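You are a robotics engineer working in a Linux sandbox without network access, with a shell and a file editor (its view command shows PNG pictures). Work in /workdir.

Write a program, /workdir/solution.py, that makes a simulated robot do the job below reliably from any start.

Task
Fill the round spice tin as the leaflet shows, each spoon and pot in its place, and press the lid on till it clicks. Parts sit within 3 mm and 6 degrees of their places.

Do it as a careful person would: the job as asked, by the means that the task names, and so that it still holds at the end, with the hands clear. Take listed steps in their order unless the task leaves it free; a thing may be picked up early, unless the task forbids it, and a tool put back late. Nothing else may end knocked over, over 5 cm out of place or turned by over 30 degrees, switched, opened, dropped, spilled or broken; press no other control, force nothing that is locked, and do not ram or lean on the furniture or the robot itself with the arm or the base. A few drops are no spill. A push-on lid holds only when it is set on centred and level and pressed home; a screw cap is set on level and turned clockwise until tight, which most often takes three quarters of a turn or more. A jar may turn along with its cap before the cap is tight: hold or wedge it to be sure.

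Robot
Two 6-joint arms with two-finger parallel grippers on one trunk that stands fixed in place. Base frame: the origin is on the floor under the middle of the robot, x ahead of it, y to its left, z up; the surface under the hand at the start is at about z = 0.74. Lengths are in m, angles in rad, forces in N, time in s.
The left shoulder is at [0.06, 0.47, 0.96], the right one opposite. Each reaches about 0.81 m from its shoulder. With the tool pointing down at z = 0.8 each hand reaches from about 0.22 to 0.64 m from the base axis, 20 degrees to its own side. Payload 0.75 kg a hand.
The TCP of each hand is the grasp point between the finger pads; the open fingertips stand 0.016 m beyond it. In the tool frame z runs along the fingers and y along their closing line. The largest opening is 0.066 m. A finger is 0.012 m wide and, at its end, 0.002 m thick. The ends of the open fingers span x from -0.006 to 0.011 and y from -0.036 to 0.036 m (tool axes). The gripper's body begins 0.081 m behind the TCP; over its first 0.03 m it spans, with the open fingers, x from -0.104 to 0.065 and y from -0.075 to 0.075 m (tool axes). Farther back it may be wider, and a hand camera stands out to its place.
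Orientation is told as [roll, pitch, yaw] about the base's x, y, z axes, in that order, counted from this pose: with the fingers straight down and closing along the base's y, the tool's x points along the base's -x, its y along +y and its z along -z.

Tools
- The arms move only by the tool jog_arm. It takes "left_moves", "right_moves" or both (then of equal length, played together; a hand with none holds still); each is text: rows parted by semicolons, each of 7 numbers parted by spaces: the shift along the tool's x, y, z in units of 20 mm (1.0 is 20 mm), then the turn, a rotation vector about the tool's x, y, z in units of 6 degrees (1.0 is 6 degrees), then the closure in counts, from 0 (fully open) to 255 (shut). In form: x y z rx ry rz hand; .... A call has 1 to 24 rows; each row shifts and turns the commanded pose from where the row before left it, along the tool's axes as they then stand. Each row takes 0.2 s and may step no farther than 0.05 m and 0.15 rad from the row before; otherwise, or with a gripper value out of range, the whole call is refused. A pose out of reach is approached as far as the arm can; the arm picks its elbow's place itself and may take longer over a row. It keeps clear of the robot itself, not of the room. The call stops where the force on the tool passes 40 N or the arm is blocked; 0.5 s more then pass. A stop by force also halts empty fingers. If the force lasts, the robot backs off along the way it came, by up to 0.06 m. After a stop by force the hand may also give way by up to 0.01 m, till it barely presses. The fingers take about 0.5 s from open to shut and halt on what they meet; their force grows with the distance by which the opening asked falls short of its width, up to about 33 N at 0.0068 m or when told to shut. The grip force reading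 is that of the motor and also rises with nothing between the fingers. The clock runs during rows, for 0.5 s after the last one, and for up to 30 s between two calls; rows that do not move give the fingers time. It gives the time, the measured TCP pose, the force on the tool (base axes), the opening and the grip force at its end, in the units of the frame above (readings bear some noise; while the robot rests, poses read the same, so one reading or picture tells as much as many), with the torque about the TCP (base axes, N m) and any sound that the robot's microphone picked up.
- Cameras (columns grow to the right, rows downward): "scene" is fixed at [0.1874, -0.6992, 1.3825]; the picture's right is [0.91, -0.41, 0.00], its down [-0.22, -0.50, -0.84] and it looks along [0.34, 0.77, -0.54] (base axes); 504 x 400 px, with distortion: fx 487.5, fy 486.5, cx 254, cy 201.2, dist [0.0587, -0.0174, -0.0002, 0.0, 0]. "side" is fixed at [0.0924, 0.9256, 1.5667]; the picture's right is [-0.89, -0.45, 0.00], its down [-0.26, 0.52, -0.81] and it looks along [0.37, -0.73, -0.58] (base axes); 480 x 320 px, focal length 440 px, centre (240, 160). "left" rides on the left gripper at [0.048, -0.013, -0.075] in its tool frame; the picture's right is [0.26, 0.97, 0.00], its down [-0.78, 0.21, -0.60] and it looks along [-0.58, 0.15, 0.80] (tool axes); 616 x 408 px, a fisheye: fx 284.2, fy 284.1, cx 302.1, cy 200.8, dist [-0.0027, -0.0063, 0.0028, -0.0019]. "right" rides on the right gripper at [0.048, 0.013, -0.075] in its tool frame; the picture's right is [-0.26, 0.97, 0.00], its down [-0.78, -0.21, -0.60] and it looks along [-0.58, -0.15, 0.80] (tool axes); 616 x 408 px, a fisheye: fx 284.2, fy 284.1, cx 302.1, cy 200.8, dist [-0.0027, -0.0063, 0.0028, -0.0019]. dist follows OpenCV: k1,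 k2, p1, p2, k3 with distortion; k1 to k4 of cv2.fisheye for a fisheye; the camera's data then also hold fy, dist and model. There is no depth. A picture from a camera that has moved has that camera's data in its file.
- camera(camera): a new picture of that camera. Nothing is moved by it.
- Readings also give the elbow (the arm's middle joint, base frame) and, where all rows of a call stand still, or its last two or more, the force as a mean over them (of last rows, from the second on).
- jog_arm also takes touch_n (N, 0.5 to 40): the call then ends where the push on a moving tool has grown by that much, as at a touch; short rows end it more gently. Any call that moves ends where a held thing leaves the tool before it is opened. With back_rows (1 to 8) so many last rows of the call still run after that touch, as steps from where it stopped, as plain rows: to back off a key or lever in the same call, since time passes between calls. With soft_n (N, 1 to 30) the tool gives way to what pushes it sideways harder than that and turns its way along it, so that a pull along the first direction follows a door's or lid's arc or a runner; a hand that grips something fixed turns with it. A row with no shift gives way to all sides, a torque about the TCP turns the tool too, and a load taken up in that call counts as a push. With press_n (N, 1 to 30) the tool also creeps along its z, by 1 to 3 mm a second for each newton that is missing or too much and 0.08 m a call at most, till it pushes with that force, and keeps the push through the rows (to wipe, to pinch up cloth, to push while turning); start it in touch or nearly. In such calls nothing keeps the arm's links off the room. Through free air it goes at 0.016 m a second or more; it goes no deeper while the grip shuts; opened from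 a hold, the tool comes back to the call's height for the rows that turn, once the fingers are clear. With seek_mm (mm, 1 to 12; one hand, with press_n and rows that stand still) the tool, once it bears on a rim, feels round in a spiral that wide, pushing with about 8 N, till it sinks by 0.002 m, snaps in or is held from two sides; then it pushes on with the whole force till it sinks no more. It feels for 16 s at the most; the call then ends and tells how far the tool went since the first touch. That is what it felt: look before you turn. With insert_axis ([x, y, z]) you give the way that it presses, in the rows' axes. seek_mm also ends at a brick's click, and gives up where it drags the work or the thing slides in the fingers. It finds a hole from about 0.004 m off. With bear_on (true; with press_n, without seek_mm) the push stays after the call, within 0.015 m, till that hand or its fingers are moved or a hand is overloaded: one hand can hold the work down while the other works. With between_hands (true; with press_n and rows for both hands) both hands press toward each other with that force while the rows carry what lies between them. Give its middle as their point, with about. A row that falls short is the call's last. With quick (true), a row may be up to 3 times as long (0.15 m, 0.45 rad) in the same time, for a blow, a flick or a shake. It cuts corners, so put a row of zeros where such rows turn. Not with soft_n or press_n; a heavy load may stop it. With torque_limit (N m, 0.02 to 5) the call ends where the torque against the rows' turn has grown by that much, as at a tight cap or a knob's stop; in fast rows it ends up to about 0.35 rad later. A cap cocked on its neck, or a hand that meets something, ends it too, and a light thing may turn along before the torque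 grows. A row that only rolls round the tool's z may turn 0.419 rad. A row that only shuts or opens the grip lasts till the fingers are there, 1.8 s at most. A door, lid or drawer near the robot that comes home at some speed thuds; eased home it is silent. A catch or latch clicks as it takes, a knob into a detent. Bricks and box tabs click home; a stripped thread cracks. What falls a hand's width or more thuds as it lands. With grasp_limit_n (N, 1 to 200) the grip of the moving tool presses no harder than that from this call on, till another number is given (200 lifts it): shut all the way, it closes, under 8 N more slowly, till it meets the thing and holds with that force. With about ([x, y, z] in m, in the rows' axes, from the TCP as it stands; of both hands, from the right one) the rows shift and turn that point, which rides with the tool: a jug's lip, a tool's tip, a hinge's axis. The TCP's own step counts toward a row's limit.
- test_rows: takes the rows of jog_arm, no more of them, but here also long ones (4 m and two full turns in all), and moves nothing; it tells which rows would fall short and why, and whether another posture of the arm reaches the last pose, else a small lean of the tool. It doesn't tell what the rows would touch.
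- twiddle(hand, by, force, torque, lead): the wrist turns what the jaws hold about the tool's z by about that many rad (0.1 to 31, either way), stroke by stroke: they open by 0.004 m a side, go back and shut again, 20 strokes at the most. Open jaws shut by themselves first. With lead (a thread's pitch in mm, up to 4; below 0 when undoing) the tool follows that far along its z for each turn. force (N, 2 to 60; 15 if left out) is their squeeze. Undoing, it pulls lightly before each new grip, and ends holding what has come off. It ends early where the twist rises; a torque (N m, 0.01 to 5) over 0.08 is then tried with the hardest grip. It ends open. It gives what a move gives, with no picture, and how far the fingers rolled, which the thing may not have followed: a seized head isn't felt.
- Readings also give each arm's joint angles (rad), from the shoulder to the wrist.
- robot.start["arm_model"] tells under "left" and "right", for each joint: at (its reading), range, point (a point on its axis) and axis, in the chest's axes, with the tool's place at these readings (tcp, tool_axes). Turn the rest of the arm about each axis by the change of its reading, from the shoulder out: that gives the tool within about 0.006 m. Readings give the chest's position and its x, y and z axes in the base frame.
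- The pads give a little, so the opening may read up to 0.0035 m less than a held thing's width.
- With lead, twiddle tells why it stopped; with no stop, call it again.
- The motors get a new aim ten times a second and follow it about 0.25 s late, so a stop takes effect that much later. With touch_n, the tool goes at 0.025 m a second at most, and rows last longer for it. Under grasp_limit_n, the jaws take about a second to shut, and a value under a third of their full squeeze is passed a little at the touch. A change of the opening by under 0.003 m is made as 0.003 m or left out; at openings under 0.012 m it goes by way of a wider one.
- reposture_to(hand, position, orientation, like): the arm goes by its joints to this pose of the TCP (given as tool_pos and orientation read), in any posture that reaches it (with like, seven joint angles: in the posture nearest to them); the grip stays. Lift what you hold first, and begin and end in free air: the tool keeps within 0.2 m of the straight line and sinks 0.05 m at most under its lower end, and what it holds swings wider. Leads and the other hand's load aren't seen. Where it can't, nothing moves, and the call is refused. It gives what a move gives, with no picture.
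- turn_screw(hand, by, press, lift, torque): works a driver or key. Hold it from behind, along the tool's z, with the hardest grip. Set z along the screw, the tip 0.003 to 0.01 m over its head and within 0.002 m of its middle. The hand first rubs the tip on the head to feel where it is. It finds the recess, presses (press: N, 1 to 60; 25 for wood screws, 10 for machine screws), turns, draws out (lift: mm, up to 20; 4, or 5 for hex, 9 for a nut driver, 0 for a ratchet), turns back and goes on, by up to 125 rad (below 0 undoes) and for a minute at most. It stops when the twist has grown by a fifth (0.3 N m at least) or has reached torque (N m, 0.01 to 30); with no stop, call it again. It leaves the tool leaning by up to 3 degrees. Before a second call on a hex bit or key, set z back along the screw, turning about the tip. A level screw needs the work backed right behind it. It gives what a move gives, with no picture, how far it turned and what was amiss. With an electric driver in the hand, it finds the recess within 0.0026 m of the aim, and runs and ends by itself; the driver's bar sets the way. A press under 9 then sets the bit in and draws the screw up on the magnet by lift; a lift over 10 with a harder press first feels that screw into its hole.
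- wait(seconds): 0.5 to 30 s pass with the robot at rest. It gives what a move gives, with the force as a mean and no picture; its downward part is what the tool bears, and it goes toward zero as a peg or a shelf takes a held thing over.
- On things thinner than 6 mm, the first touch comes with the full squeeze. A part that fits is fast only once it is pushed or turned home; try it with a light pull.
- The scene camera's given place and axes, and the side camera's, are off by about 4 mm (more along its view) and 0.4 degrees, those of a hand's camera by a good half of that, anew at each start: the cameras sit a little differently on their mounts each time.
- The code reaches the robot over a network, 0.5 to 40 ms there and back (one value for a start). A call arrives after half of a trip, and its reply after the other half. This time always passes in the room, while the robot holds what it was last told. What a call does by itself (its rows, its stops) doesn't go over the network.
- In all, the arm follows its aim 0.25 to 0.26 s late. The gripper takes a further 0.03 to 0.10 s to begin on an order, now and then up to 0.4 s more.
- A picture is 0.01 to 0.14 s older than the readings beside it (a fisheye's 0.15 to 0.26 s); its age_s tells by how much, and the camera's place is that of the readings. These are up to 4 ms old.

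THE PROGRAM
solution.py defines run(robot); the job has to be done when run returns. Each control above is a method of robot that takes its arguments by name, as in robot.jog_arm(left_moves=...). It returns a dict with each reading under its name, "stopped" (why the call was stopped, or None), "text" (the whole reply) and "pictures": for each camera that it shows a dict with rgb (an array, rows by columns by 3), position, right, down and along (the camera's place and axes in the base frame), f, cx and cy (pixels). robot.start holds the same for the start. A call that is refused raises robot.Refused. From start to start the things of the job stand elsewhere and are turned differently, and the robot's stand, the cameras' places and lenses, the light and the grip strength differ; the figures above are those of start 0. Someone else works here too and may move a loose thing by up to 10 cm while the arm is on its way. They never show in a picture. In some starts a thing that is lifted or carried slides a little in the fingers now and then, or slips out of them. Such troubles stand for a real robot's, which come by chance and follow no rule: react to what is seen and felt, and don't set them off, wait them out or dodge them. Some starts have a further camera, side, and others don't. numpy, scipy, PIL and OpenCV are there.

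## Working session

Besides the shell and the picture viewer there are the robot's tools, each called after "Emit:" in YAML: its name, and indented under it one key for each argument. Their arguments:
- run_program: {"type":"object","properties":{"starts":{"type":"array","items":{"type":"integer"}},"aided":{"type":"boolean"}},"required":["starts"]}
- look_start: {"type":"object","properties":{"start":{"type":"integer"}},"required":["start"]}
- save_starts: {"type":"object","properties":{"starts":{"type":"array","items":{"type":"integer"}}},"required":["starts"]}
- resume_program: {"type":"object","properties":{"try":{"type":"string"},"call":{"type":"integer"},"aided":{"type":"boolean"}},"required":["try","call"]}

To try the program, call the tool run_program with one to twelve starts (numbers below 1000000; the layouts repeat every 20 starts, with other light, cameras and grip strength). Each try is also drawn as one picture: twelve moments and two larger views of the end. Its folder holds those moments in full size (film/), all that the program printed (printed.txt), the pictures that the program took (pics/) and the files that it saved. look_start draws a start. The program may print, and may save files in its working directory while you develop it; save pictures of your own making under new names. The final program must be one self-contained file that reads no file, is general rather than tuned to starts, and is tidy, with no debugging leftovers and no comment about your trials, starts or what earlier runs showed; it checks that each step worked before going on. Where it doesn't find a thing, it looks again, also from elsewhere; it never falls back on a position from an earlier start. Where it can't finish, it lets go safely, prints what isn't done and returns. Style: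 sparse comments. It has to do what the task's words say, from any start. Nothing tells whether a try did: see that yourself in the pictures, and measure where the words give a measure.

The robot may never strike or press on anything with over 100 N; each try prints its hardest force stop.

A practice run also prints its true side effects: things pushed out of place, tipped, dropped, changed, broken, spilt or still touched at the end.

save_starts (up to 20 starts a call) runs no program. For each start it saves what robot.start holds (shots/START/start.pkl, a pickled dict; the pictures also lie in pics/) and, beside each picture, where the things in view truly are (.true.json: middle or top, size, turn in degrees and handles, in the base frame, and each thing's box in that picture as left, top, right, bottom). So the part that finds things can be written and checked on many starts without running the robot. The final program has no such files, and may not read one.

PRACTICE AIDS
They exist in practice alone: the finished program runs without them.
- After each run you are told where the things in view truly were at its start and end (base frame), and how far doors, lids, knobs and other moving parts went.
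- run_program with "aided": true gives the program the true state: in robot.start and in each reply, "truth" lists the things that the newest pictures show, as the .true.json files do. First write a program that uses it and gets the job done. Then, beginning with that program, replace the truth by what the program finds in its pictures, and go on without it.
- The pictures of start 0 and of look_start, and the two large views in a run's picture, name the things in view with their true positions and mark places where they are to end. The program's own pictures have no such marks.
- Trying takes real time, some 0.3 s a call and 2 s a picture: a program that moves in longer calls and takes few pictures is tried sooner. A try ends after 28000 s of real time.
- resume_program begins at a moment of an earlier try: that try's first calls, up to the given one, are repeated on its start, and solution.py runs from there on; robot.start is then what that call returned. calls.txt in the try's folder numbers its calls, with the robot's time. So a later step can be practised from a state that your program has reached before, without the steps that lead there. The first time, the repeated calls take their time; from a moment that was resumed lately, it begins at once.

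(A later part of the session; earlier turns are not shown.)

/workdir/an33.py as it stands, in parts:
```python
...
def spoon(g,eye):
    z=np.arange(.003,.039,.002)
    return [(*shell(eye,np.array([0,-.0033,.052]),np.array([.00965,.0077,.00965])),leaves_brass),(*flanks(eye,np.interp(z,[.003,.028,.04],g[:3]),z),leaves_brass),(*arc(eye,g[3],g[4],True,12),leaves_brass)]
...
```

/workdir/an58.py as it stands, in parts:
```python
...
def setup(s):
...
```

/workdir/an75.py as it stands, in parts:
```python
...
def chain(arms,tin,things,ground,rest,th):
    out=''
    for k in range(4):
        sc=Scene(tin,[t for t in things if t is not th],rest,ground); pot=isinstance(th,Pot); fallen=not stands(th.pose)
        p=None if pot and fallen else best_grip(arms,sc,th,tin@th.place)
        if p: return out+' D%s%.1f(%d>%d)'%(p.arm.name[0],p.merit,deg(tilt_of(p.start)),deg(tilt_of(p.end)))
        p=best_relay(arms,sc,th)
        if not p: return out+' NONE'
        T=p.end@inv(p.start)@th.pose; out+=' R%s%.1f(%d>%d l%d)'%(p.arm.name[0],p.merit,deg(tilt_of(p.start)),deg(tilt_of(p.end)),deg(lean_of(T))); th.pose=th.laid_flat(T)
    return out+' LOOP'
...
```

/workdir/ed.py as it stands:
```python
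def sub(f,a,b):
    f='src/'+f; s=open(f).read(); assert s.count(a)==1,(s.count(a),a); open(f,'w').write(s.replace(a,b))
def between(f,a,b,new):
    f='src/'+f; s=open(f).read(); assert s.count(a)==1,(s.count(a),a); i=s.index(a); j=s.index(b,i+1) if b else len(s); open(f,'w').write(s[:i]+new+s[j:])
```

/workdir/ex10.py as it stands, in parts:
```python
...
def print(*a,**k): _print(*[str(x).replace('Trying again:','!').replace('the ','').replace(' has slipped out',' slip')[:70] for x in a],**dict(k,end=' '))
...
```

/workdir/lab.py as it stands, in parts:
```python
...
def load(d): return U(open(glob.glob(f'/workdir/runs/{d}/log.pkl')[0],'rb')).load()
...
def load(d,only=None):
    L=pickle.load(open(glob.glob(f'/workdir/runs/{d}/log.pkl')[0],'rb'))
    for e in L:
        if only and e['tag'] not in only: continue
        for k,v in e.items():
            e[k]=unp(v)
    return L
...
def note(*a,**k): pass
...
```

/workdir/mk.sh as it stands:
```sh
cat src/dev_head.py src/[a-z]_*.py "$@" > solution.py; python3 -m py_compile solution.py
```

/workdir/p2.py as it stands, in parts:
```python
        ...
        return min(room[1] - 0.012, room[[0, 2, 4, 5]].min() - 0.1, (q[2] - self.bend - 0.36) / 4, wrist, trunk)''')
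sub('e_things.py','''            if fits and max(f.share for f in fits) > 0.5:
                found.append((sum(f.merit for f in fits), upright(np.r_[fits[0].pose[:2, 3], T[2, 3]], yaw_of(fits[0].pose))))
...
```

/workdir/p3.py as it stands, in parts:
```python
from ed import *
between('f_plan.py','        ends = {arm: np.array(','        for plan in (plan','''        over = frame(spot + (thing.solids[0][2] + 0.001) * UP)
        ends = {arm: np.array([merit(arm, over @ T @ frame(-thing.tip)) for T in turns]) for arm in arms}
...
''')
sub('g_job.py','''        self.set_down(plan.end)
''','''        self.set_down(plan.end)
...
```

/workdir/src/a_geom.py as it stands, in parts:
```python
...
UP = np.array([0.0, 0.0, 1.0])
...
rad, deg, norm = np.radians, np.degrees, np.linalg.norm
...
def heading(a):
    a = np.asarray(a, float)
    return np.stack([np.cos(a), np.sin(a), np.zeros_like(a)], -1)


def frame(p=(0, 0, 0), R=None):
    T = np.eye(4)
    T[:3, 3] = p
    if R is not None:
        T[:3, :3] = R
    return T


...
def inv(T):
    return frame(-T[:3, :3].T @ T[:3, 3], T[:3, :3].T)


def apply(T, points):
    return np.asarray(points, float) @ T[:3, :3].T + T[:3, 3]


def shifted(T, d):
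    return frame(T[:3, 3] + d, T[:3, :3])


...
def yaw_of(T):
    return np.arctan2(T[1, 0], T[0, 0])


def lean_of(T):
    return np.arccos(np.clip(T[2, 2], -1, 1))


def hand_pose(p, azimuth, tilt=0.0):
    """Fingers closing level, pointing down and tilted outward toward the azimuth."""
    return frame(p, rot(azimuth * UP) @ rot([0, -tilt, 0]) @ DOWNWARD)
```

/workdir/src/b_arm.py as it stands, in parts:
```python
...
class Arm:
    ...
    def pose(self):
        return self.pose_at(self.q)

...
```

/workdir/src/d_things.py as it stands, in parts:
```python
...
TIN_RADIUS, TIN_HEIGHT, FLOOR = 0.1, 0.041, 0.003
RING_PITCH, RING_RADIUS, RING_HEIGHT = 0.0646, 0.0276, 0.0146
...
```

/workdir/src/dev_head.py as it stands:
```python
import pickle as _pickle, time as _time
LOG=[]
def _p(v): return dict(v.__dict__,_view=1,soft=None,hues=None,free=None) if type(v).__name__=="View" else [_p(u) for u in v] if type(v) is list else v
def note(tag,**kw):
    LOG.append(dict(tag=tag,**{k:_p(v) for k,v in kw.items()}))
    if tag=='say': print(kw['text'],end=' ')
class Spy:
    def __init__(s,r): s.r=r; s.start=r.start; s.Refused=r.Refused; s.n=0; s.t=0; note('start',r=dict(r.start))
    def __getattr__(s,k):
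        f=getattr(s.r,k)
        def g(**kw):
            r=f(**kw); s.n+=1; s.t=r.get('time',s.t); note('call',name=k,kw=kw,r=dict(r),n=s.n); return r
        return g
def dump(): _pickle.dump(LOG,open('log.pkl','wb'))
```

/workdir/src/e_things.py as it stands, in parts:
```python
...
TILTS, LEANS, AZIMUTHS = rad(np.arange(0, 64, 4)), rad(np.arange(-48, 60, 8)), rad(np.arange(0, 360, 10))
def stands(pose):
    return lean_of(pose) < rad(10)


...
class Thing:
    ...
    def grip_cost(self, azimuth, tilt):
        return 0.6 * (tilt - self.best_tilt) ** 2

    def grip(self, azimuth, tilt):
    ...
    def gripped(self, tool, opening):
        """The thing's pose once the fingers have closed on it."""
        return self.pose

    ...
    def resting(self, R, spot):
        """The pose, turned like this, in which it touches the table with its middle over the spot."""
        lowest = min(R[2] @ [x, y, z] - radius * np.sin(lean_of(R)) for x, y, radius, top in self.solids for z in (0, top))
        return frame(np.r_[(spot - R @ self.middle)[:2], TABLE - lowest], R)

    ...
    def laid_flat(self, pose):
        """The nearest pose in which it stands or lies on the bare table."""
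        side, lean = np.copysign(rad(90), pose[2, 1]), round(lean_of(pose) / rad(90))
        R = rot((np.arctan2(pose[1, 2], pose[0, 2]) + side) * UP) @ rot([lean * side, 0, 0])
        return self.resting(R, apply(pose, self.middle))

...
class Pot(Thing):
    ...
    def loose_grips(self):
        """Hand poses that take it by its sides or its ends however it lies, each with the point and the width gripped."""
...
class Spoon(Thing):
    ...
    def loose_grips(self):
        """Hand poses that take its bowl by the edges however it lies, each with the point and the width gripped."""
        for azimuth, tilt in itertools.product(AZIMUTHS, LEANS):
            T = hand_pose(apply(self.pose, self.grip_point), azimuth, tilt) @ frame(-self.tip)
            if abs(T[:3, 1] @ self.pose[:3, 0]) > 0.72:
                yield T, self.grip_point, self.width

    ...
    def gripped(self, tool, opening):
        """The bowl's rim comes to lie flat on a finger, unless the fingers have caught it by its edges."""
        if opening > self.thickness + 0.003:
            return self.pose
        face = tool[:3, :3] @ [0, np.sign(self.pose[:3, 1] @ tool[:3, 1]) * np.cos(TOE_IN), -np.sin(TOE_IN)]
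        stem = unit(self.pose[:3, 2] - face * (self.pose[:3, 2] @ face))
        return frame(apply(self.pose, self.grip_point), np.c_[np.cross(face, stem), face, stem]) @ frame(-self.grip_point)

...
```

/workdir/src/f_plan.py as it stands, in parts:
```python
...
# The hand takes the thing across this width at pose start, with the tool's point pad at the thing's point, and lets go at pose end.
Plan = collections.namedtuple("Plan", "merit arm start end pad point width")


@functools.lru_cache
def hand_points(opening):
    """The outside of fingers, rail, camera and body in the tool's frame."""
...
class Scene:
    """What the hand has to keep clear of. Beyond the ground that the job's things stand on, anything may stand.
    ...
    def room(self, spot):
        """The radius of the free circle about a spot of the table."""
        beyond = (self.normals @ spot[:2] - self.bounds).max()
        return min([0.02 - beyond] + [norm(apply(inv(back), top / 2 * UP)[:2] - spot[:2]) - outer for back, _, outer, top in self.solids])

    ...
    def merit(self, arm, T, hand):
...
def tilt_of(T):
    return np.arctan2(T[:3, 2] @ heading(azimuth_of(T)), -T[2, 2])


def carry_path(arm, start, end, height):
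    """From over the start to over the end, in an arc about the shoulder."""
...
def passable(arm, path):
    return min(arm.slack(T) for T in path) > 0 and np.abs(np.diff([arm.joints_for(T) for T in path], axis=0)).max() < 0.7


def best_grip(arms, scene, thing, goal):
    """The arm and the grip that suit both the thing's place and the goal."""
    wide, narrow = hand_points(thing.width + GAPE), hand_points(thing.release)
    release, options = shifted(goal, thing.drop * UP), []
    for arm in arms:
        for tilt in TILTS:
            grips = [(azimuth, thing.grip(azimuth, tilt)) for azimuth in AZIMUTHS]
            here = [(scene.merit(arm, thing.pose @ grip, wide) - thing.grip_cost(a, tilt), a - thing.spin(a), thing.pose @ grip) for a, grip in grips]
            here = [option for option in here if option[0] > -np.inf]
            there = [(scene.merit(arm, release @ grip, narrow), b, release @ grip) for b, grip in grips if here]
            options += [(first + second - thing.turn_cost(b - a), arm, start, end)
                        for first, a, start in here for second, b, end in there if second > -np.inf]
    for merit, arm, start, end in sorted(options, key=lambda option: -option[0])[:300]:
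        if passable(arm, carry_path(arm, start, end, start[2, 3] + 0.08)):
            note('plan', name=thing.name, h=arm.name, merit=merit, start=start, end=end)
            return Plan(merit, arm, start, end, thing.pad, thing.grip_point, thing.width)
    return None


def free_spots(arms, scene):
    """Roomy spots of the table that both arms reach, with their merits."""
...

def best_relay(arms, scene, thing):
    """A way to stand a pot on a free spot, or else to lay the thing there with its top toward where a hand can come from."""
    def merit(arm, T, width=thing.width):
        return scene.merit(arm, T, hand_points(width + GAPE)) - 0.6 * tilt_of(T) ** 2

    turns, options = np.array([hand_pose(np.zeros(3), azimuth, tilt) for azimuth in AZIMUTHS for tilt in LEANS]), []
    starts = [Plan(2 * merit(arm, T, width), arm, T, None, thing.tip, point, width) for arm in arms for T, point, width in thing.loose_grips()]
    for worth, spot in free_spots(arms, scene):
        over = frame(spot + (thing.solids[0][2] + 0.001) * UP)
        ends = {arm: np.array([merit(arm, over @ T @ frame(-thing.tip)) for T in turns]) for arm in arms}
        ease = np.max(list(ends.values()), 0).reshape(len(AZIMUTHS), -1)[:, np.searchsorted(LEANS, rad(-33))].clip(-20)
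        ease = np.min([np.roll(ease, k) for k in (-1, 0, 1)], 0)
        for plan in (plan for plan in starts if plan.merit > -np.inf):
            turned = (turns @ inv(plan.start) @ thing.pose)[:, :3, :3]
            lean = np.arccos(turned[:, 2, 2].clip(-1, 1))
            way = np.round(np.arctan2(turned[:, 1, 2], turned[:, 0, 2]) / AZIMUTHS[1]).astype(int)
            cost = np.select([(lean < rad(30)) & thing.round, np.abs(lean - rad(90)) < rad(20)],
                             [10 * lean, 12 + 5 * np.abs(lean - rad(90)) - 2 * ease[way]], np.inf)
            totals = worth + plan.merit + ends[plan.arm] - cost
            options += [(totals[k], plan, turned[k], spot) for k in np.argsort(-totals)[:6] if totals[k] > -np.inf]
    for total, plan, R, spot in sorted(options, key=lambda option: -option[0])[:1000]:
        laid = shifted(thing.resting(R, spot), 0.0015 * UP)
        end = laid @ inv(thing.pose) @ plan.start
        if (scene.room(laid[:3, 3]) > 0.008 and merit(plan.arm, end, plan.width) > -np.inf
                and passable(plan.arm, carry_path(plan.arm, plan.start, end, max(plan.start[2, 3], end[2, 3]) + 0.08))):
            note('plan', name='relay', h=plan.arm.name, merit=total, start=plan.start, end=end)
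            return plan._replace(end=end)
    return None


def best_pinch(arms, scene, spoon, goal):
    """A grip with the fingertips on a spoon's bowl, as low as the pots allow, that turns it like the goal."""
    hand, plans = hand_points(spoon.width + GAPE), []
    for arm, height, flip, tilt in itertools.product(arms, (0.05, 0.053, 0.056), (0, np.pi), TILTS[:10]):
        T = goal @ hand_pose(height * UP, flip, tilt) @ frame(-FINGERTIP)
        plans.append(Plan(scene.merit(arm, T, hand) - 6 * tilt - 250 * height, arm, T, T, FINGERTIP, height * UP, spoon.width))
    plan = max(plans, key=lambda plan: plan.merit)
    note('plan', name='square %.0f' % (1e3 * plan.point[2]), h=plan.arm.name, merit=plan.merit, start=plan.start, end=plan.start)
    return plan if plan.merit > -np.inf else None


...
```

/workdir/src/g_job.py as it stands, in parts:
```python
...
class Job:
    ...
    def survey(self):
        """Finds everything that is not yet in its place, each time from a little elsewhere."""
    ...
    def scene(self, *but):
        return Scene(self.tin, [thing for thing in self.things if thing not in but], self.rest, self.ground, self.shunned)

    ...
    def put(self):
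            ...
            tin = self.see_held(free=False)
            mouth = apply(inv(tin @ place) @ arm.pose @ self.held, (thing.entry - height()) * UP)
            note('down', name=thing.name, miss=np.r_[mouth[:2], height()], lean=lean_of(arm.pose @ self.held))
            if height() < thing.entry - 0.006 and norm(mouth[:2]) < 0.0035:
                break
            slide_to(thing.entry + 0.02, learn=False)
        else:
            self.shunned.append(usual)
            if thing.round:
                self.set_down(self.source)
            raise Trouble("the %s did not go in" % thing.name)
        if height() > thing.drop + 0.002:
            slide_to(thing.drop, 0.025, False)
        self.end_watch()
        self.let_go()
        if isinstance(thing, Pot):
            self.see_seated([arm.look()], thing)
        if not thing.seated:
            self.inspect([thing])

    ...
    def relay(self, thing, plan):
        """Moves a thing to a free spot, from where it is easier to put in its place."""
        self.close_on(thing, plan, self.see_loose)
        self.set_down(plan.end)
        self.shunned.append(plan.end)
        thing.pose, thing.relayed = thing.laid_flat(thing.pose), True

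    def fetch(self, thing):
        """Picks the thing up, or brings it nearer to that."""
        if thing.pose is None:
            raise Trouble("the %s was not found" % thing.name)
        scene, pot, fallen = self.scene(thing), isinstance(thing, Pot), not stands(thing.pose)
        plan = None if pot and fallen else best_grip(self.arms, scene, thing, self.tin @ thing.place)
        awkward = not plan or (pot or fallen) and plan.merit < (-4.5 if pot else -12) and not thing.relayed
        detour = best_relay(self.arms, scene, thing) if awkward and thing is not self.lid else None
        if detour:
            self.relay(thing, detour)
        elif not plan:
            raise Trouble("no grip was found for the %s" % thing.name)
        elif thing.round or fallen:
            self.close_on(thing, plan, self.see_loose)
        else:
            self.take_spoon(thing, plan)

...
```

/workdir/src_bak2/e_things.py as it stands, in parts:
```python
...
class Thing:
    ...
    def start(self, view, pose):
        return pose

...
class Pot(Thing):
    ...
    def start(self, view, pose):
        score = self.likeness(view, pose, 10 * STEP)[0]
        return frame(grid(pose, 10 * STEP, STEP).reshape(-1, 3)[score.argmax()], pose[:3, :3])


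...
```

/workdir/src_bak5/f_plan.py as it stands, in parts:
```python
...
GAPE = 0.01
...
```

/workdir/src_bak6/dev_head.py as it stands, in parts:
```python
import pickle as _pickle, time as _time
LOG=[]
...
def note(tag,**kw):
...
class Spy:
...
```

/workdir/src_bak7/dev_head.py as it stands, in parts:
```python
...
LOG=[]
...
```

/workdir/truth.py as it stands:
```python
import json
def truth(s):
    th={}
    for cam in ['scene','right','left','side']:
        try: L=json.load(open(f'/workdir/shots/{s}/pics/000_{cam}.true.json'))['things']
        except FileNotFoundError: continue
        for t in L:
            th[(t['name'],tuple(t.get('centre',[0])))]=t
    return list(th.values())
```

```bash
cd /workdir && cat > p4.py <<'EOF'
from ed import *
sub('f_plan.py','''        for tilt in TILTS:
            grips''','''        for tilt in TILTS if stands(thing.pose) else rad(np.arange(-48, 76, 4)):
            grips''')
sub('f_plan.py','''np.searchsorted(LEANS, rad(-33))].clip(-20)
        ease = np.min([np.roll(ease, k) for k in (-1, 0, 1)], 0)
''','''np.searchsorted(LEANS, rad(-33 if thing.round else -25))]
        ease = np.mean([np.roll(ease.clip(-20), k) for k in (-1, 0, 0, 1)], 0)
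''')
sub('f_plan.py','''(thing.solids[0][2] + 0.001) * UP''','''(thing.solids[0][2] + 0.002) * UP''')
sub('e_things.py','''        return 0.6 * (tilt - self.best_tilt) ** 2
''','''        return 0.6 * (tilt - self.best_tilt) ** 2 + 10 * max(tilt - TILTS[-1], 0)
''')
EOF
python3 p4.py; sed -i "s/if p: return out+' D/if p and (p.merit>-12 or k): return out+' D/; s/        p=best_relay(arms,sc,th)/        d=p; p=best_relay(arms,sc,th)\n        if d and not p: return out+' d%.1f'%d.merit/" an75.py; (python3 an75.py s 0 2 > o1.txt & python3 an75.py st 1 2 > o2.txt; wait); cat o1.txt o2.txt
```

```text
0 spoo [51. -1.] l90 dir 22  Rl-11.3(32>24 l95) Dr-10.1(-26>64) 1s
2 spoo [52.  8.] l90 dir -41  Rl-16.6(-32>-8 l108) Rl-4.5(-8>-8 l90) Rl-4.5(-16>-16 l90) Rl-4.5(-16>-16 l90) LOOP 10s
4 spoo [60.  3.] l90 dir 85  Rl-15.4(-32>-8 l70) Dr-13.2(-26>64) 2s
6 spoo [52. -9.] l90 dir 94  Rr-7.4(16>31 l76) Rr-6.1(31>31 l90) Rr-6.1(31>31 l90) Rr-6.1(31>31 l90) LOOP 5s
8 spoo [62. 10.] l90 dir -148  NONE 1s
10 spoo [55. -6.] l90 dir 99  Rr-7.3(32>24 l96) Rr-5.0(24>24 l90) Rr-5.0(24>24 l90) Rr-5.0(24>24 l90) LOOP 6s
12 spoo [56.  9.] l90 dir 50  NONE 1s
14 spoo [48. -8.] l90 dir 52  Rr-5.2(24>16 l95) Dl-12.4(-26>64) 1s
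16 spoo [58.  9.] l90 dir -99  NONE 1s
18 spoo [54. -2.] l90 dir 44  NONE 0s
1 spoo [ 32. -19.] l105 dir 22  Dr-11.6(-41>64) 0s
3 spoo [ 36. -13.] l105 dir -80  Rr-14.7(32>24 l97) Dl-10.6(-21>68) 2s
5 spoo [ 40. -21.] l77 dir 105  Dr-5.9(45>-32) 0s
7 spoo [ 41. -20.] l105 dir 75  Rr-5.8(32>24 l98) Dr-13.1(-26>64) 1s
9 spoo [ 43. -15.] l77 dir -154  Rr-7.1(0>32 l108) Dr-13.3(-30>60) 1s
11 spoo [ 35. -12.] l105 dir -118  NONE 1s
13 spoo [ 37. -12.] l105 dir -144  Rr-13.5(24>24 l105) Rr-5.7(24>24 l90) Rr-5.7(24>24 l90) Rr-5.7(24>24 l90) LOOP 6s
15 spoo [ 42. -15.] l77 dir -176  Dr-9.7(33>-44) 0s
17 spoo [ 31. -10.] l105 dir -60  Rr-5.3(16>31 l89) Rr-5.2(15>16 l90) Rr-5.2(15>16 l90) Rr-5.2(15>16 l90) LOOP 6s
19 spoo [ 39. -16.] l90 dir -165  Rr-12.5(-8>-8 l90) Dr-12.7(-26>64) 2s
```

```bash
cd /workdir && cat > an88.py <<'EOF'
from an58 import *
np.set_printoptions(precision=0,linewidth=220)
s=int(sys.argv[1]); arms,tin,things,ground=setup(s); th=things[0]; sc=Scene(tin,things[1:],[],ground); goal=tin@th.place
print([(t.name[:3],(100*t.pose[:2,3]).round().tolist()) for t in things if t.pose is not None])
for w,spot in free_spots(arms,sc):
    print(spot[:2]*100,'room %.0f'%(1e3*sc.room(spot)))
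    for arm in arms:
      for t in (-20,-28,44):
        print('   ',arm.name[0],t,' '.join('%2d'%min(-m,99) if m>-99 else ' .' for m in (sc.merit(arm,frame(spot+.006*UP)@hand_pose(np.zeros(3),a+np.pi*(t>0),rad(t))@frame(-th.tip),hand_points(.03)) for a in AZIMUTHS)))
print('goal')
for arm in arms:
  for t in (-44,56,64,72): print('   ',arm.name[0],t,' '.join('%2d'%min(-m,99) if m>-99 else ' .' for m in (sc.merit(arm,goal@hand_pose(.053*UP,a-yaw_of(goal),rad(t))@frame(-th.tip),hand_points(.027)) for a in AZIMUTHS)))
EOF
python3 an88.py 6 | head -60
```

```text
[('spo', [68.0, 14.0]), ('spo', [66.0, 7.0]), ('sal', [41.0, 13.0]), ('car', [32.0, 5.0]), ('tur', [33.0, 14.0]), ('chi', [49.0, 5.0]), ('cor', [48.0, 14.0]), ('pep', [40.0, 4.0]), ('cum', [56.0, 12.0]), ('lid', [64.0, -12.0])]
[53. -1.] room 52
    l -20  .  .  .  .  .  .  .  .  .  .  .  .  .  .  .  .  .  .  .  .  .  .  .  .  .  .  .  .  .  .  .  .  .  .  .  .
    l -28  .  .  .  .  .  .  .  .  .  .  .  .  .  .  .  .  .  .  .  .  .  .  .  .  .  .  .  .  .  .  .  .  .  .  .  .
    l 44  .  .  .  .  .  .  .  .  .  .  .  .  .  .  .  .  .  .  .  .  .  .  .  .  .  .  .  .  .  .  .  .  .  .  .  .
    r -20  .  .  .  .  .  .  .  .  .  .  .  .  .  .  .  .  .  .  .  .  5  5  .  .  5  5  .  .  .  .  .  .  .  .  .  .
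    r -28  .  .  .  .  .  .  .  .  .  .  .  .  .  .  .  .  .  .  .  6  4  5  .  .  5  6  .  .  .  .  .  .  .  .  .  .
    r 44  .  .  .  .  .  .  .  .  .  .  .  .  .  .  .  .  .  .  .  .  .  .  .  .  .  .  .  .  .  .  .  .  .  .  .  .
[55.  4.] room 40
    l -20  .  .  .  .  .  .  .  .  .  .  .  .  .  .  .  .  .  6  .  .  .  .  .  .  .  .  .  .  .  .  .  .  .  .  .  .
    l -28  .  .  .  .  .  .  .  .  .  .  .  .  .  .  .  .  .  .  .  .  .  .  .  .  .  .  .  .  .  .  .  .  .  .  .  .
    l 44  .  .  .  .  .  .  .  .  .  .  .  .  .  .  .  .  .  .  .  .  .  .  .  .  .  .  .  .  .  .  .  .  .  .  .  .
    r -20  .  .  .  .  .  .  .  .  .  .  .  .  .  .  .  .  .  .  .  .  .  .  .  .  .  .  .  .  .  .  .  .  .  .  .  .
    r -28  .  .  .  .  .  .  .  .  .  .  .  .  .  .  .  .  .  .  .  .  .  .  .  .  .  .  .  .  .  .  .  .  .  .  .  .
    r 44  .  .  .  .  .  .  .  .  .  .  .  .  .  .  .  .  .  .  .  .  .  .  .  .  .  .  .  .  .  .  .  .  .  .  .  .
goal
    l -44  .  .  .  .  .  .  .  .  7  5  4  6  6  8  .  .  .  .  .  .  .  .  .  .  .  .  .  .  .  .  .  .  .  .  .  .
    l 56  .  .  .  .  .  .  .  .  .  .  .  .  .  .  .  .  .  .  .  .  .  .  .  .  .  .  2  1  2  .  .  .  .  .  .  .
    l 64  .  .  .  .  .  .  .  .  .  .  .  .  .  .  .  .  .  .  .  .  .  .  .  .  .  .  1  2  .  .  .  .  .  .  .  .
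    l 72  .  .  .  .  .  .  .  .  .  .  .  .  .  .  .  .  .  .  .  .  .  .  .  .  .  .  1  .  .  .  .  .  .  .  .  .
    r -44  1  1  1  1  1  1  0  0  0  1  1  2  2  3  4  4  4  5  5  5  6  .  .  .  .  6  5  5  4  4  4  4  3  3  3  2
    r 56  4  3  .  .  .  .  .  .  3  3  3  3  3  3  3  2  2  3  3  .  .  .  .  .  .  .  .  2  2  2  2  3  4  5  5  5
    r 64  .  4  .  .  .  .  .  .  4  3  3  3  3  3  3  .  6  7  .  .  .  .  .  .  .  .  .  .  .  .  .  8  .  .  .  .
    r 72  .  .  .  .  .  .  .  .  .  4  3  4  4  3  4  .  8  .  .  .  .  .  .  .  .  .  .  .  .  .  .  .  .  .  .  .
```

View /workdir/start0/pics/000_scene.png

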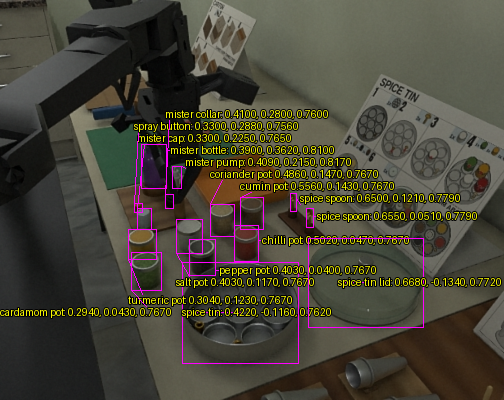

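```bash
cd /workdir && cat > an89.py <<'EOF'
import pickle,sys,numpy as np
for run in sys.argv[1:]:
    try: L=pickle.load(open(run+'/log.pkl','rb'))
    except Exception: continue
    g=None; last={}; n=0; out=[]
    for e in L:
        if e['tag']=='gripped': g=(e['name'],n,e['opening'],t); 
        if e['tag']=='call':
            n=e['n']; r=e['r']; t=r.get('time',0)
            if 'left the tool' in str(r.get('stopped')):
                h='left' if 'left_moves' in e['kw'] else 'right'; out.append('%s op%.0f +%d calls %.0fs at %s'%(g[0],1e3*g[2],n-g[1],t-g[3],(100*np.array(r[h+'_tool_pos'])).round()))
    print(run[5:],'; '.join(out),end=' | ' if not out else '\n')
EOF
for r in runs/0{1,2,3}*; do python3 an89.py $r; done 2>&1 | cut -c1-2000 | sed 's/0[0-9][0-9]_start[0-9]*  | //g'; ls runs/0{1,2,3}*/log.pkl | wc -l
```

```text
022_start18 salt pot op49 +7 calls 16s at [ 40. -12.  84.]
023_start5 pepper pot op49 +8 calls 14s at [40. -3. 93.]
023_start8 chilli pot op49 +2 calls 5s at [51.  1. 87.]
025_start35 cumin pot op48 +2 calls 4s at [54. 12. 87.]
026_start41 cardamom pot op49 +2 calls 4s at [29.  4. 87.]
026_start44 turmeric pot op49 +2 calls 4s at [31. 13. 87.]
027_start52 chilli pot op49 +2 calls 4s at [ 40. -19.  87.]; cumin pot op49 +2 calls 4s at [56. 15. 88.]
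027_start54 spoon op5 +51 calls 84s at [ 35. -19.  82.]
029_start57 spoon op7 +8 calls 8s at [ 30. -10.  81.]
032_start58 spoon op8 +29 calls 52s at [65.  6. 80.]
032_start59 spoon op17 +1 calls 2s at [45. -9. 79.]; spoon op16 +1 calls 1s at [47. -8. 79.]; spoon op17 +1 calls 2s at [47. -8. 79.]; spoon op17 +69 calls 77s at [ 37. -13.  82.]

61
```

```bash
cd /workdir && cat > p5.py <<'EOF'
from ed import *
between('f_plan.py','def best_relay(arms','def best_pinch','''def ease(scene, arm, T, width):
    return scene.merit(arm, T, hand_points(width + GAPE)) - 0.6 * tilt_of(T) ** 2


def loose_plans(arms, scene, thing):
    """The ways to take a thing however it lies, best first."""
    plans = (Plan(2 * ease(scene, arm, T, width), arm, T, None, thing.tip, point, width) for arm in arms for T, point, width in thing.loose_grips())
    return sorted((plan for plan in plans if plan.merit > -np.inf), key=lambda plan: -plan.merit)


def carries(scene, plan):
    return (ease(scene, plan.arm, plan.end, plan.width) > -np.inf
            and passable(plan.arm, carry_path(plan.arm, plan.start, plan.end, max(plan.start[2, 3], plan.end[2, 3]) + 0.08)))


def best_relay(arms, scene, pot):
    """A way to stand a pot on a free spot, or else to lay it there with its top toward where a hand can come from."""
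    starts, options = loose_plans(arms, scene, pot), []
    for worth, spot in free_spots(arms, scene):
        ends = {arm: np.array([ease(scene, arm, frame(spot + 0.03 * UP) @ T @ frame(-pot.tip), pot.width) for T in TURNS]) for arm in arms}
        after = np.max(list(ends.values()), 0).reshape(len(AZIMUTHS), -1)[:, np.searchsorted(LEANS, rad(-33))].clip(-15)
        for plan in starts:
            turned = (TURNS @ inv(plan.start) @ pot.pose)[:, :3, :3]
            lean = np.arccos(turned[:, 2, 2].clip(-1, 1))
            way = np.round(np.arctan2(turned[:, 1, 2], turned[:, 0, 2]) / AZIMUTHS[1]).astype(int)
            cost = np.select([lean < rad(30), np.abs(lean - rad(90)) < rad(20)], [10 * lean, 12 + 5 * np.abs(lean - rad(90)) - 2 * after[way]], np.inf)
            totals = worth + plan.merit + ends[plan.arm] - cost
            options += [(totals[k], plan, turned[k], spot) for k in np.argsort(-totals)[:6] if totals[k] > -np.inf]
    for total, plan, R, spot in sorted(options, key=lambda option: -option[0])[:1000]:
        laid = shifted(pot.resting(R, spot), 0.0015 * UP)
        plan = plan._replace(end=laid @ inv(pot.pose) @ plan.start)
        if scene.room(laid[:3, 3]) > 0.008 and carries(scene, plan):
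            note('plan', name='relay', h=plan.arm.name, merit=total, start=plan.start, end=plan.end)
            return plan
    return None


def best_prop(arms, scene, spoon):
    """A way to lay a spoon across the tin's middle ring, with its bowl raised toward where a hand can come from."""
    options = []
    for plan in loose_plans(arms, scene, spoon)[:20]:
        for R in (TURNS @ inv(plan.start) @ spoon.pose)[:, :3, :3]:
            if abs(lean_of(R) - rad(73)) < rad(4.1):
                way = np.arctan2(R[1, 2], R[0, 2])
                laid = frame(scene.tin[:3, 3] - 0.012 * heading(way) + (FLOOR + 0.005) * UP, R)
                end, again = laid @ inv(spoon.pose) @ plan.start, hand_pose(apply(laid, spoon.grip_point), way, rad(-20)) @ frame(-spoon.tip)
                after = max(ease(scene, arm, again, spoon.width) for arm in arms)
                options.append(plan._replace(merit=plan.merit + ease(scene, plan.arm, end, plan.width) + 2 * after, end=end))
    plan = next((plan for plan in sorted(options, key=lambda plan: -plan.merit) if plan.merit > -np.inf and carries(scene, plan)), None)
    note('plan', name='prop', h=plan.arm.name, merit=plan.merit, start=plan.start, end=plan.end) if plan else 0
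    return plan


''')
sub('f_plan.py','''"merit arm start end pad point width")
''','''"merit arm start end pad point width")
TURNS = np.array([hand_pose(np.zeros(3), azimuth, tilt) for azimuth in AZIMUTHS for tilt in LEANS])
''')
sub('g_job.py','''        """Moves a thing to a free spot, from where it is easier to put in its place."""''','''        """Moves a thing to where it is easier to put in its place from."""''')
sub('g_job.py','''        thing.pose, thing.relayed = thing.laid_flat(thing.pose), True
''','''        if thing.round:
            thing.pose = thing.laid_flat(thing.pose)
        else:
            self.survey()
        thing.relayed = True
''')
sub('g_job.py','''        detour = best_relay(self.arms, scene, thing) if awkward and thing is not self.lid else None
''','''        detour = (best_relay if pot else best_prop)(self.arms, scene, thing) if awkward and thing is not self.lid else None
''')
EOF
python3 p5.py; sed -i "s/d=p; p=best_relay(arms,sc,th)/d=p; p=(best_relay if pot else best_prop)(arms,sc,th)/; s/th.pose=th.laid_flat(T)/th.pose=th.laid_flat(T) if pot else T/" an75.py; (python3 an75.py s 0 1 > o1.txt & python3 an75.py st 1 2 > o2.txt; wait); cat o1.txt o2.txt
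```

```text
0 spoo [51. -1.] l90 dir 22  Rr-15.2(32>48 l75) Dr-6.9(35>-40) 0s
1 spoo [54.  7.] l90 dir -41  Rl-18.1(32>48 l74) Dr-7.2(30>-44) 1s
2 spoo [58.  4.] l90 dir 85  NONE 0s
3 spoo [64.  9.] l90 dir -148  NONE 0s
4 spoo [57. 13.] l90 dir -35  Rl-20.3(32>47 l74) Dr-7.4(38>-36) 1s
5 spoo [46. -4.] l90 dir 4  Rr-8.2(15>39 l70) Dr-5.9(-26>44) 1s
6 spoo [53. -6.] l90 dir 150  NONE 0s
7 spoo [56. 10.] l90 dir -99  NONE 0s
8 spoo [47.  4.] l90 dir -83  Rr-8.6(16>-8 l70) Dr-6.8(-10>60) 1s
9 spoo [55. -1.] l90 dir 44  NONE 0s
10 spoo [71.  3.] l90 dir 101  NONE 0s
11 spoo [55.  9.] l90 dir 9  Rl-15.4(24>48 l69) Dr-6.8(-17>52) 0s
12 spoo [61.  2.] l90 dir 72  NONE 0s
13 spoo [54.  6.] l90 dir -82  Rr-12.1(32>8 l71) Dr-7.2(-11>60) 1s
14 spoo [53.  4.] l90 dir 24  Rl-13.9(24>47 l70) Dr-6.4(-10>60) 0s
15 spoo [61. 17.] l90 dir -60  Rl-22.1(32>48 l74) Dr-7.3(34>-40) 1s
16 spoo [56.  4.] l90 dir -119  Rr-10.2(32>8 l69) Dr-5.8(29>-40) 1s
17 spoo [49.  1.] l90 dir -101  Rr-7.7(8>-16 l68) Dr-5.8(-16>52) 1s
18 spoo [57. -0.] l90 dir 117  NONE 0s
19 spoo [56. -4.] l90 dir 112  Rr-18.2(32>48 l76) Dr-6.9(36>-40) 1s
1 spoo [ 32. -19.] l105 dir 22  Dr-11.6(-41>64) 0s
3 spoo [ 36. -13.] l105 dir -80  Rr-11.9(-7>-40 l73) Dr-6.1(-25>48) 1s
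5 spoo [ 40. -21.] l77 dir 105  Dr-5.9(45>-32) 0s
7 spoo [ 41. -20.] l105 dir 75  Rr-7.2(-16>23 l71) Dr-5.3(-22>48) 2s
9 spoo [ 43. -15.] l77 dir -154  Rr-6.9(-24>-31 l70) Dr-6.8(30>-40) 2s
11 spoo [ 35. -12.] l105 dir -118  NONE 0s
13 spoo [ 37. -12.] l105 dir -144  Rr-15.8(-8>-40 l73) Dr-7.0(33>-40) 1s
15 spoo [ 42. -15.] l77 dir -176  Dr-9.7(33>-44) 0s
17 spoo [ 31. -10.] l105 dir -60  Rr-8.4(0>-40 l70) Dr-6.2(-18>52) 1s
19 spoo [ 39. -16.] l90 dir -165  Rr-18.9(-8>-32 l70) Dr-5.8(34>-36) 1s
```

```bash
cd /workdir && cat > p6.py <<'EOF'
from ed import *
between('f_plan.py','            if abs(lean_of(R) - rad(73)) < rad(4.1):','    plan = next(','''            way, amiss = np.arctan2(R[1, 2], R[0, 2]), abs(lean_of(R) - rad(73))
            if amiss < rad(26):
                neck = scene.tin[:3, 3] + RING_RADIUS * heading(way) + max(RING_HEIGHT + 0.004, FLOOR + 0.005 + 0.041 * R[2, 2]) * UP
                end = frame(neck - 0.041 * R[:, 2], R) @ inv(spoon.pose) @ plan.start
                merit = plan.merit + ease(scene, plan.arm, end, plan.width) - 6 * amiss
                options.append(plan._replace(merit=merit, end=end))
''')
EOF
python3 p6.py; sed -i "s/if not p: return out+' NONE'/if not p: return out+' NONE%d'%len(loose_plans(arms,sc,th))/" an75.py; (python3 an75.py s 0 1 > o1.txt & python3 an75.py st 1 2 > o2.txt; wait); cat o1.txt o2.txt
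```

```text
0 spoo [51. -1.] l90 dir 22  Rr-10.6(32>48 l75) Dr-7.9(39>-36) 1s
1 spoo [54.  7.] l90 dir -41  Rl-9.3(32>48 l74) Dr-7.3(30>-44) 0s
2 spoo [58.  4.] l90 dir 85  Rl-12.1(24>24 l90) Dr-9.7(-26>64) 0s
3 spoo [64.  9.] l90 dir -148  NONE0 0s
4 spoo [57. 13.] l90 dir -35  Rl-11.3(24>48 l66) Dr-6.2(30>-36) 1s
5 spoo [46. -4.] l90 dir 4  Rr-6.5(15>39 l70) Dr-5.9(26>-44) 3s
6 spoo [53. -6.] l90 dir 150  NONE0 0s
7 spoo [56. 10.] l90 dir -99  NONE0 0s
8 spoo [47.  4.] l90 dir -83  Rr-5.4(16>-8 l70) Dr-6.7(42>-27) 2s
9 spoo [55. -1.] l90 dir 44  NONE0 0s
10 spoo [71.  3.] l90 dir 101  NONE0 0s
11 spoo [55.  9.] l90 dir 9  Rl-11.0(24>48 l71) Dr-6.7(27>-44) 1s
12 spoo [61.  2.] l90 dir 72  NONE0 0s
13 spoo [54.  6.] l90 dir -82  Rr-7.9(32>8 l71) Dr-7.3(-11>60) 1s
14 spoo [53.  4.] l90 dir 24  Rl-10.4(24>47 l70) Dr-6.2(26>-44) 0s
15 spoo [61. 17.] l90 dir -60  Rl-13.4(32>48 l74) Dr-8.1(38>-36) 1s
16 spoo [56.  4.] l90 dir -119  Rr-6.9(31>7 l67) Dr-7.1(-11>56) 3s
17 spoo [49.  1.] l90 dir -101  Rr-5.8(8>-15 l68) Dr-6.5(24>-44) 1s
18 spoo [57. -0.] l90 dir 117  NONE0 0s
19 spoo [56. -4.] l90 dir 112  Rl-10.2(32>32 l90) Dr-10.1(-26>64) 1s
1 spoo [ 32. -19.] l105 dir 22  Dr-11.6(-41>64) 0s
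3 spoo [ 36. -13.] l105 dir -80  Rr-7.4(-8>-40 l73) Dr-7.3(37>-35) 2s
5 spoo [ 40. -21.] l77 dir 105  Dr-5.9(45>-32) 0s
7 spoo [ 41. -20.] l105 dir 75  Rr-4.7(-7>31 l68) Dr-6.9(-12>56) 3s
9 spoo [ 43. -15.] l77 dir -154  Rr-4.3(-24>-32 l70) Dr-7.4(38>-32) 3s
11 spoo [ 35. -12.] l105 dir -118  NONE0 0s
13 spoo [ 37. -12.] l105 dir -144  Rr-10.8(-8>-40 l73) Dr-7.2(33>-40) 1s
15 spoo [ 42. -15.] l77 dir -176  Dr-9.7(33>-44) 0s
17 spoo [ 31. -10.] l105 dir -60  Rr-5.5(0>-39 l70) Dr-5.9(26>-44) 3s
19 spoo [ 39. -16.] l90 dir -165  Rr-13.8(-8>-32 l70) Dr-7.9(-10>60) 1s
```

```bash
cd /workdir && cat > p7.py <<'EOF'
from ed import *
between('e_things.py','''        """Hand poses that take its bowl by the edges''','    def starts(self, view, pose, seated):\n        spots','''        """Hand poses that take its bowl by the edges, or its stem, however it lies, each with the point and the width gripped."""
        for azimuth, tilt, height in itertools.product(AZIMUTHS, LEANS, (self.grip_height, 0.022, 0.009)):
            T = hand_pose(apply(self.pose, height * UP), azimuth, tilt) @ frame(-self.tip)
            if abs(T[:3, 1] @ self.pose[:3, 0]) > 0.72 if height == self.grip_height else abs(T[:3, 1] @ self.pose[:3, 2]) < 0.5:
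                yield T, height * UP, self.width if height == self.grip_height else self.thickness

''')
EOF
python3 p7.py; (python3 an75.py s 0 1 > o1.txt & python3 an75.py st 1 2 > o2.txt; wait); cat o1.txt o2.txt
```

```text
0 spoo [51. -1.] l90 dir 22  Rr-8.1(24>24 l90) Dr-8.9(46>-44) 2s
1 spoo [54.  7.] l90 dir -41  Rl-9.3(32>48 l74) Dr-7.3(30>-44) 1s
2 spoo [58.  4.] l90 dir 85  Rl-12.1(24>24 l90) Dr-9.7(-26>64) 1s
3 spoo [64.  9.] l90 dir -148  NONE0 0s
4 spoo [57. 13.] l90 dir -35  Rl-11.3(24>48 l66) Dr-6.2(30>-36) 2s
5 spoo [46. -4.] l90 dir 4  Rr-6.4(8>23 l75) Dr-7.6(39>-36) 3s
6 spoo [53. -6.] l90 dir 150  Rr-9.5(16>0 l76) Dr-8.5(40>-36) 1s
7 spoo [56. 10.] l90 dir -99  Rl-9.3(24>32 l83) Dr-8.7(43>-40) 1s
8 spoo [47.  4.] l90 dir -83  Rr-5.4(16>-8 l70) Dr-6.7(42>-27) 3s
9 spoo [55. -1.] l90 dir 44  Rr-9.5(31>31 l90) Dr-8.8(45>-44) 1s
10 spoo [71.  3.] l90 dir 101  NONE0 0s
11 spoo [55.  9.] l90 dir 9  Rl-11.0(24>48 l71) Dr-6.7(27>-44) 1s
12 spoo [61.  2.] l90 dir 72  NONE0 0s
13 spoo [54.  6.] l90 dir -82  Rr-7.9(32>8 l71) Dr-7.3(-11>60) 1s
14 spoo [53.  4.] l90 dir 24  Rl-10.4(24>47 l70) Dr-6.2(26>-44) 1s
15 spoo [61. 17.] l90 dir -60  Rl-13.3(24>32 l82) Dr-8.7(38>-44) 2s
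16 spoo [56.  4.] l90 dir -119  Rr-6.9(31>7 l67) Dr-7.1(-11>56) 3s
17 spoo [49.  1.] l90 dir -101  Rr-5.8(8>-15 l68) Dr-6.5(24>-44) 4s
18 spoo [57. -0.] l90 dir 117  Rl-11.6(32>40 l97) Dr-16.1(-25>72) 1s
19 spoo [56. -4.] l90 dir 112  Rl-10.2(32>32 l90) Dr-10.1(-26>64) 1s
1 spoo [ 32. -19.] l105 dir 22  Dr-11.6(-41>64) 0s
3 spoo [ 36. -13.] l105 dir -80  Rr-3.7(0>-31 l77) Dr-7.6(41>-36) 2s
5 spoo [ 40. -21.] l77 dir 105  Dr-5.9(45>-32) 0s
7 spoo [ 41. -20.] l105 dir 75  Rr-4.1(-32>0 l73) Dr-9.5(-5>68) 4s
9 spoo [ 43. -15.] l77 dir -154  Rr-4.3(-24>-32 l70) Dr-7.4(38>-32) 5s
11 spoo [ 35. -12.] l105 dir -118  Rr-2.8(-8>-24 l89) Dr-9.7(45>-44) 2s
13 spoo [ 37. -12.] l105 dir -144  Rr-3.8(-8>-32 l81) Dr-8.1(41>-40) 3s
15 spoo [ 42. -15.] l77 dir -176  Dr-9.7(33>-44) 0s
17 spoo [ 31. -10.] l105 dir -60  Rr-3.8(32>-8 l70) Dr-7.2(26>-44) 4s
19 spoo [ 39. -16.] l90 dir -165  Rr-4.2(-7>-24 l75) Dr-8.4(47>-28) 3s
```

```bash
cd /workdir && sh mk.sh ex10.py && tail -1 solution.py
```

```text
SPOON,POTS,LID=1,0,0
```

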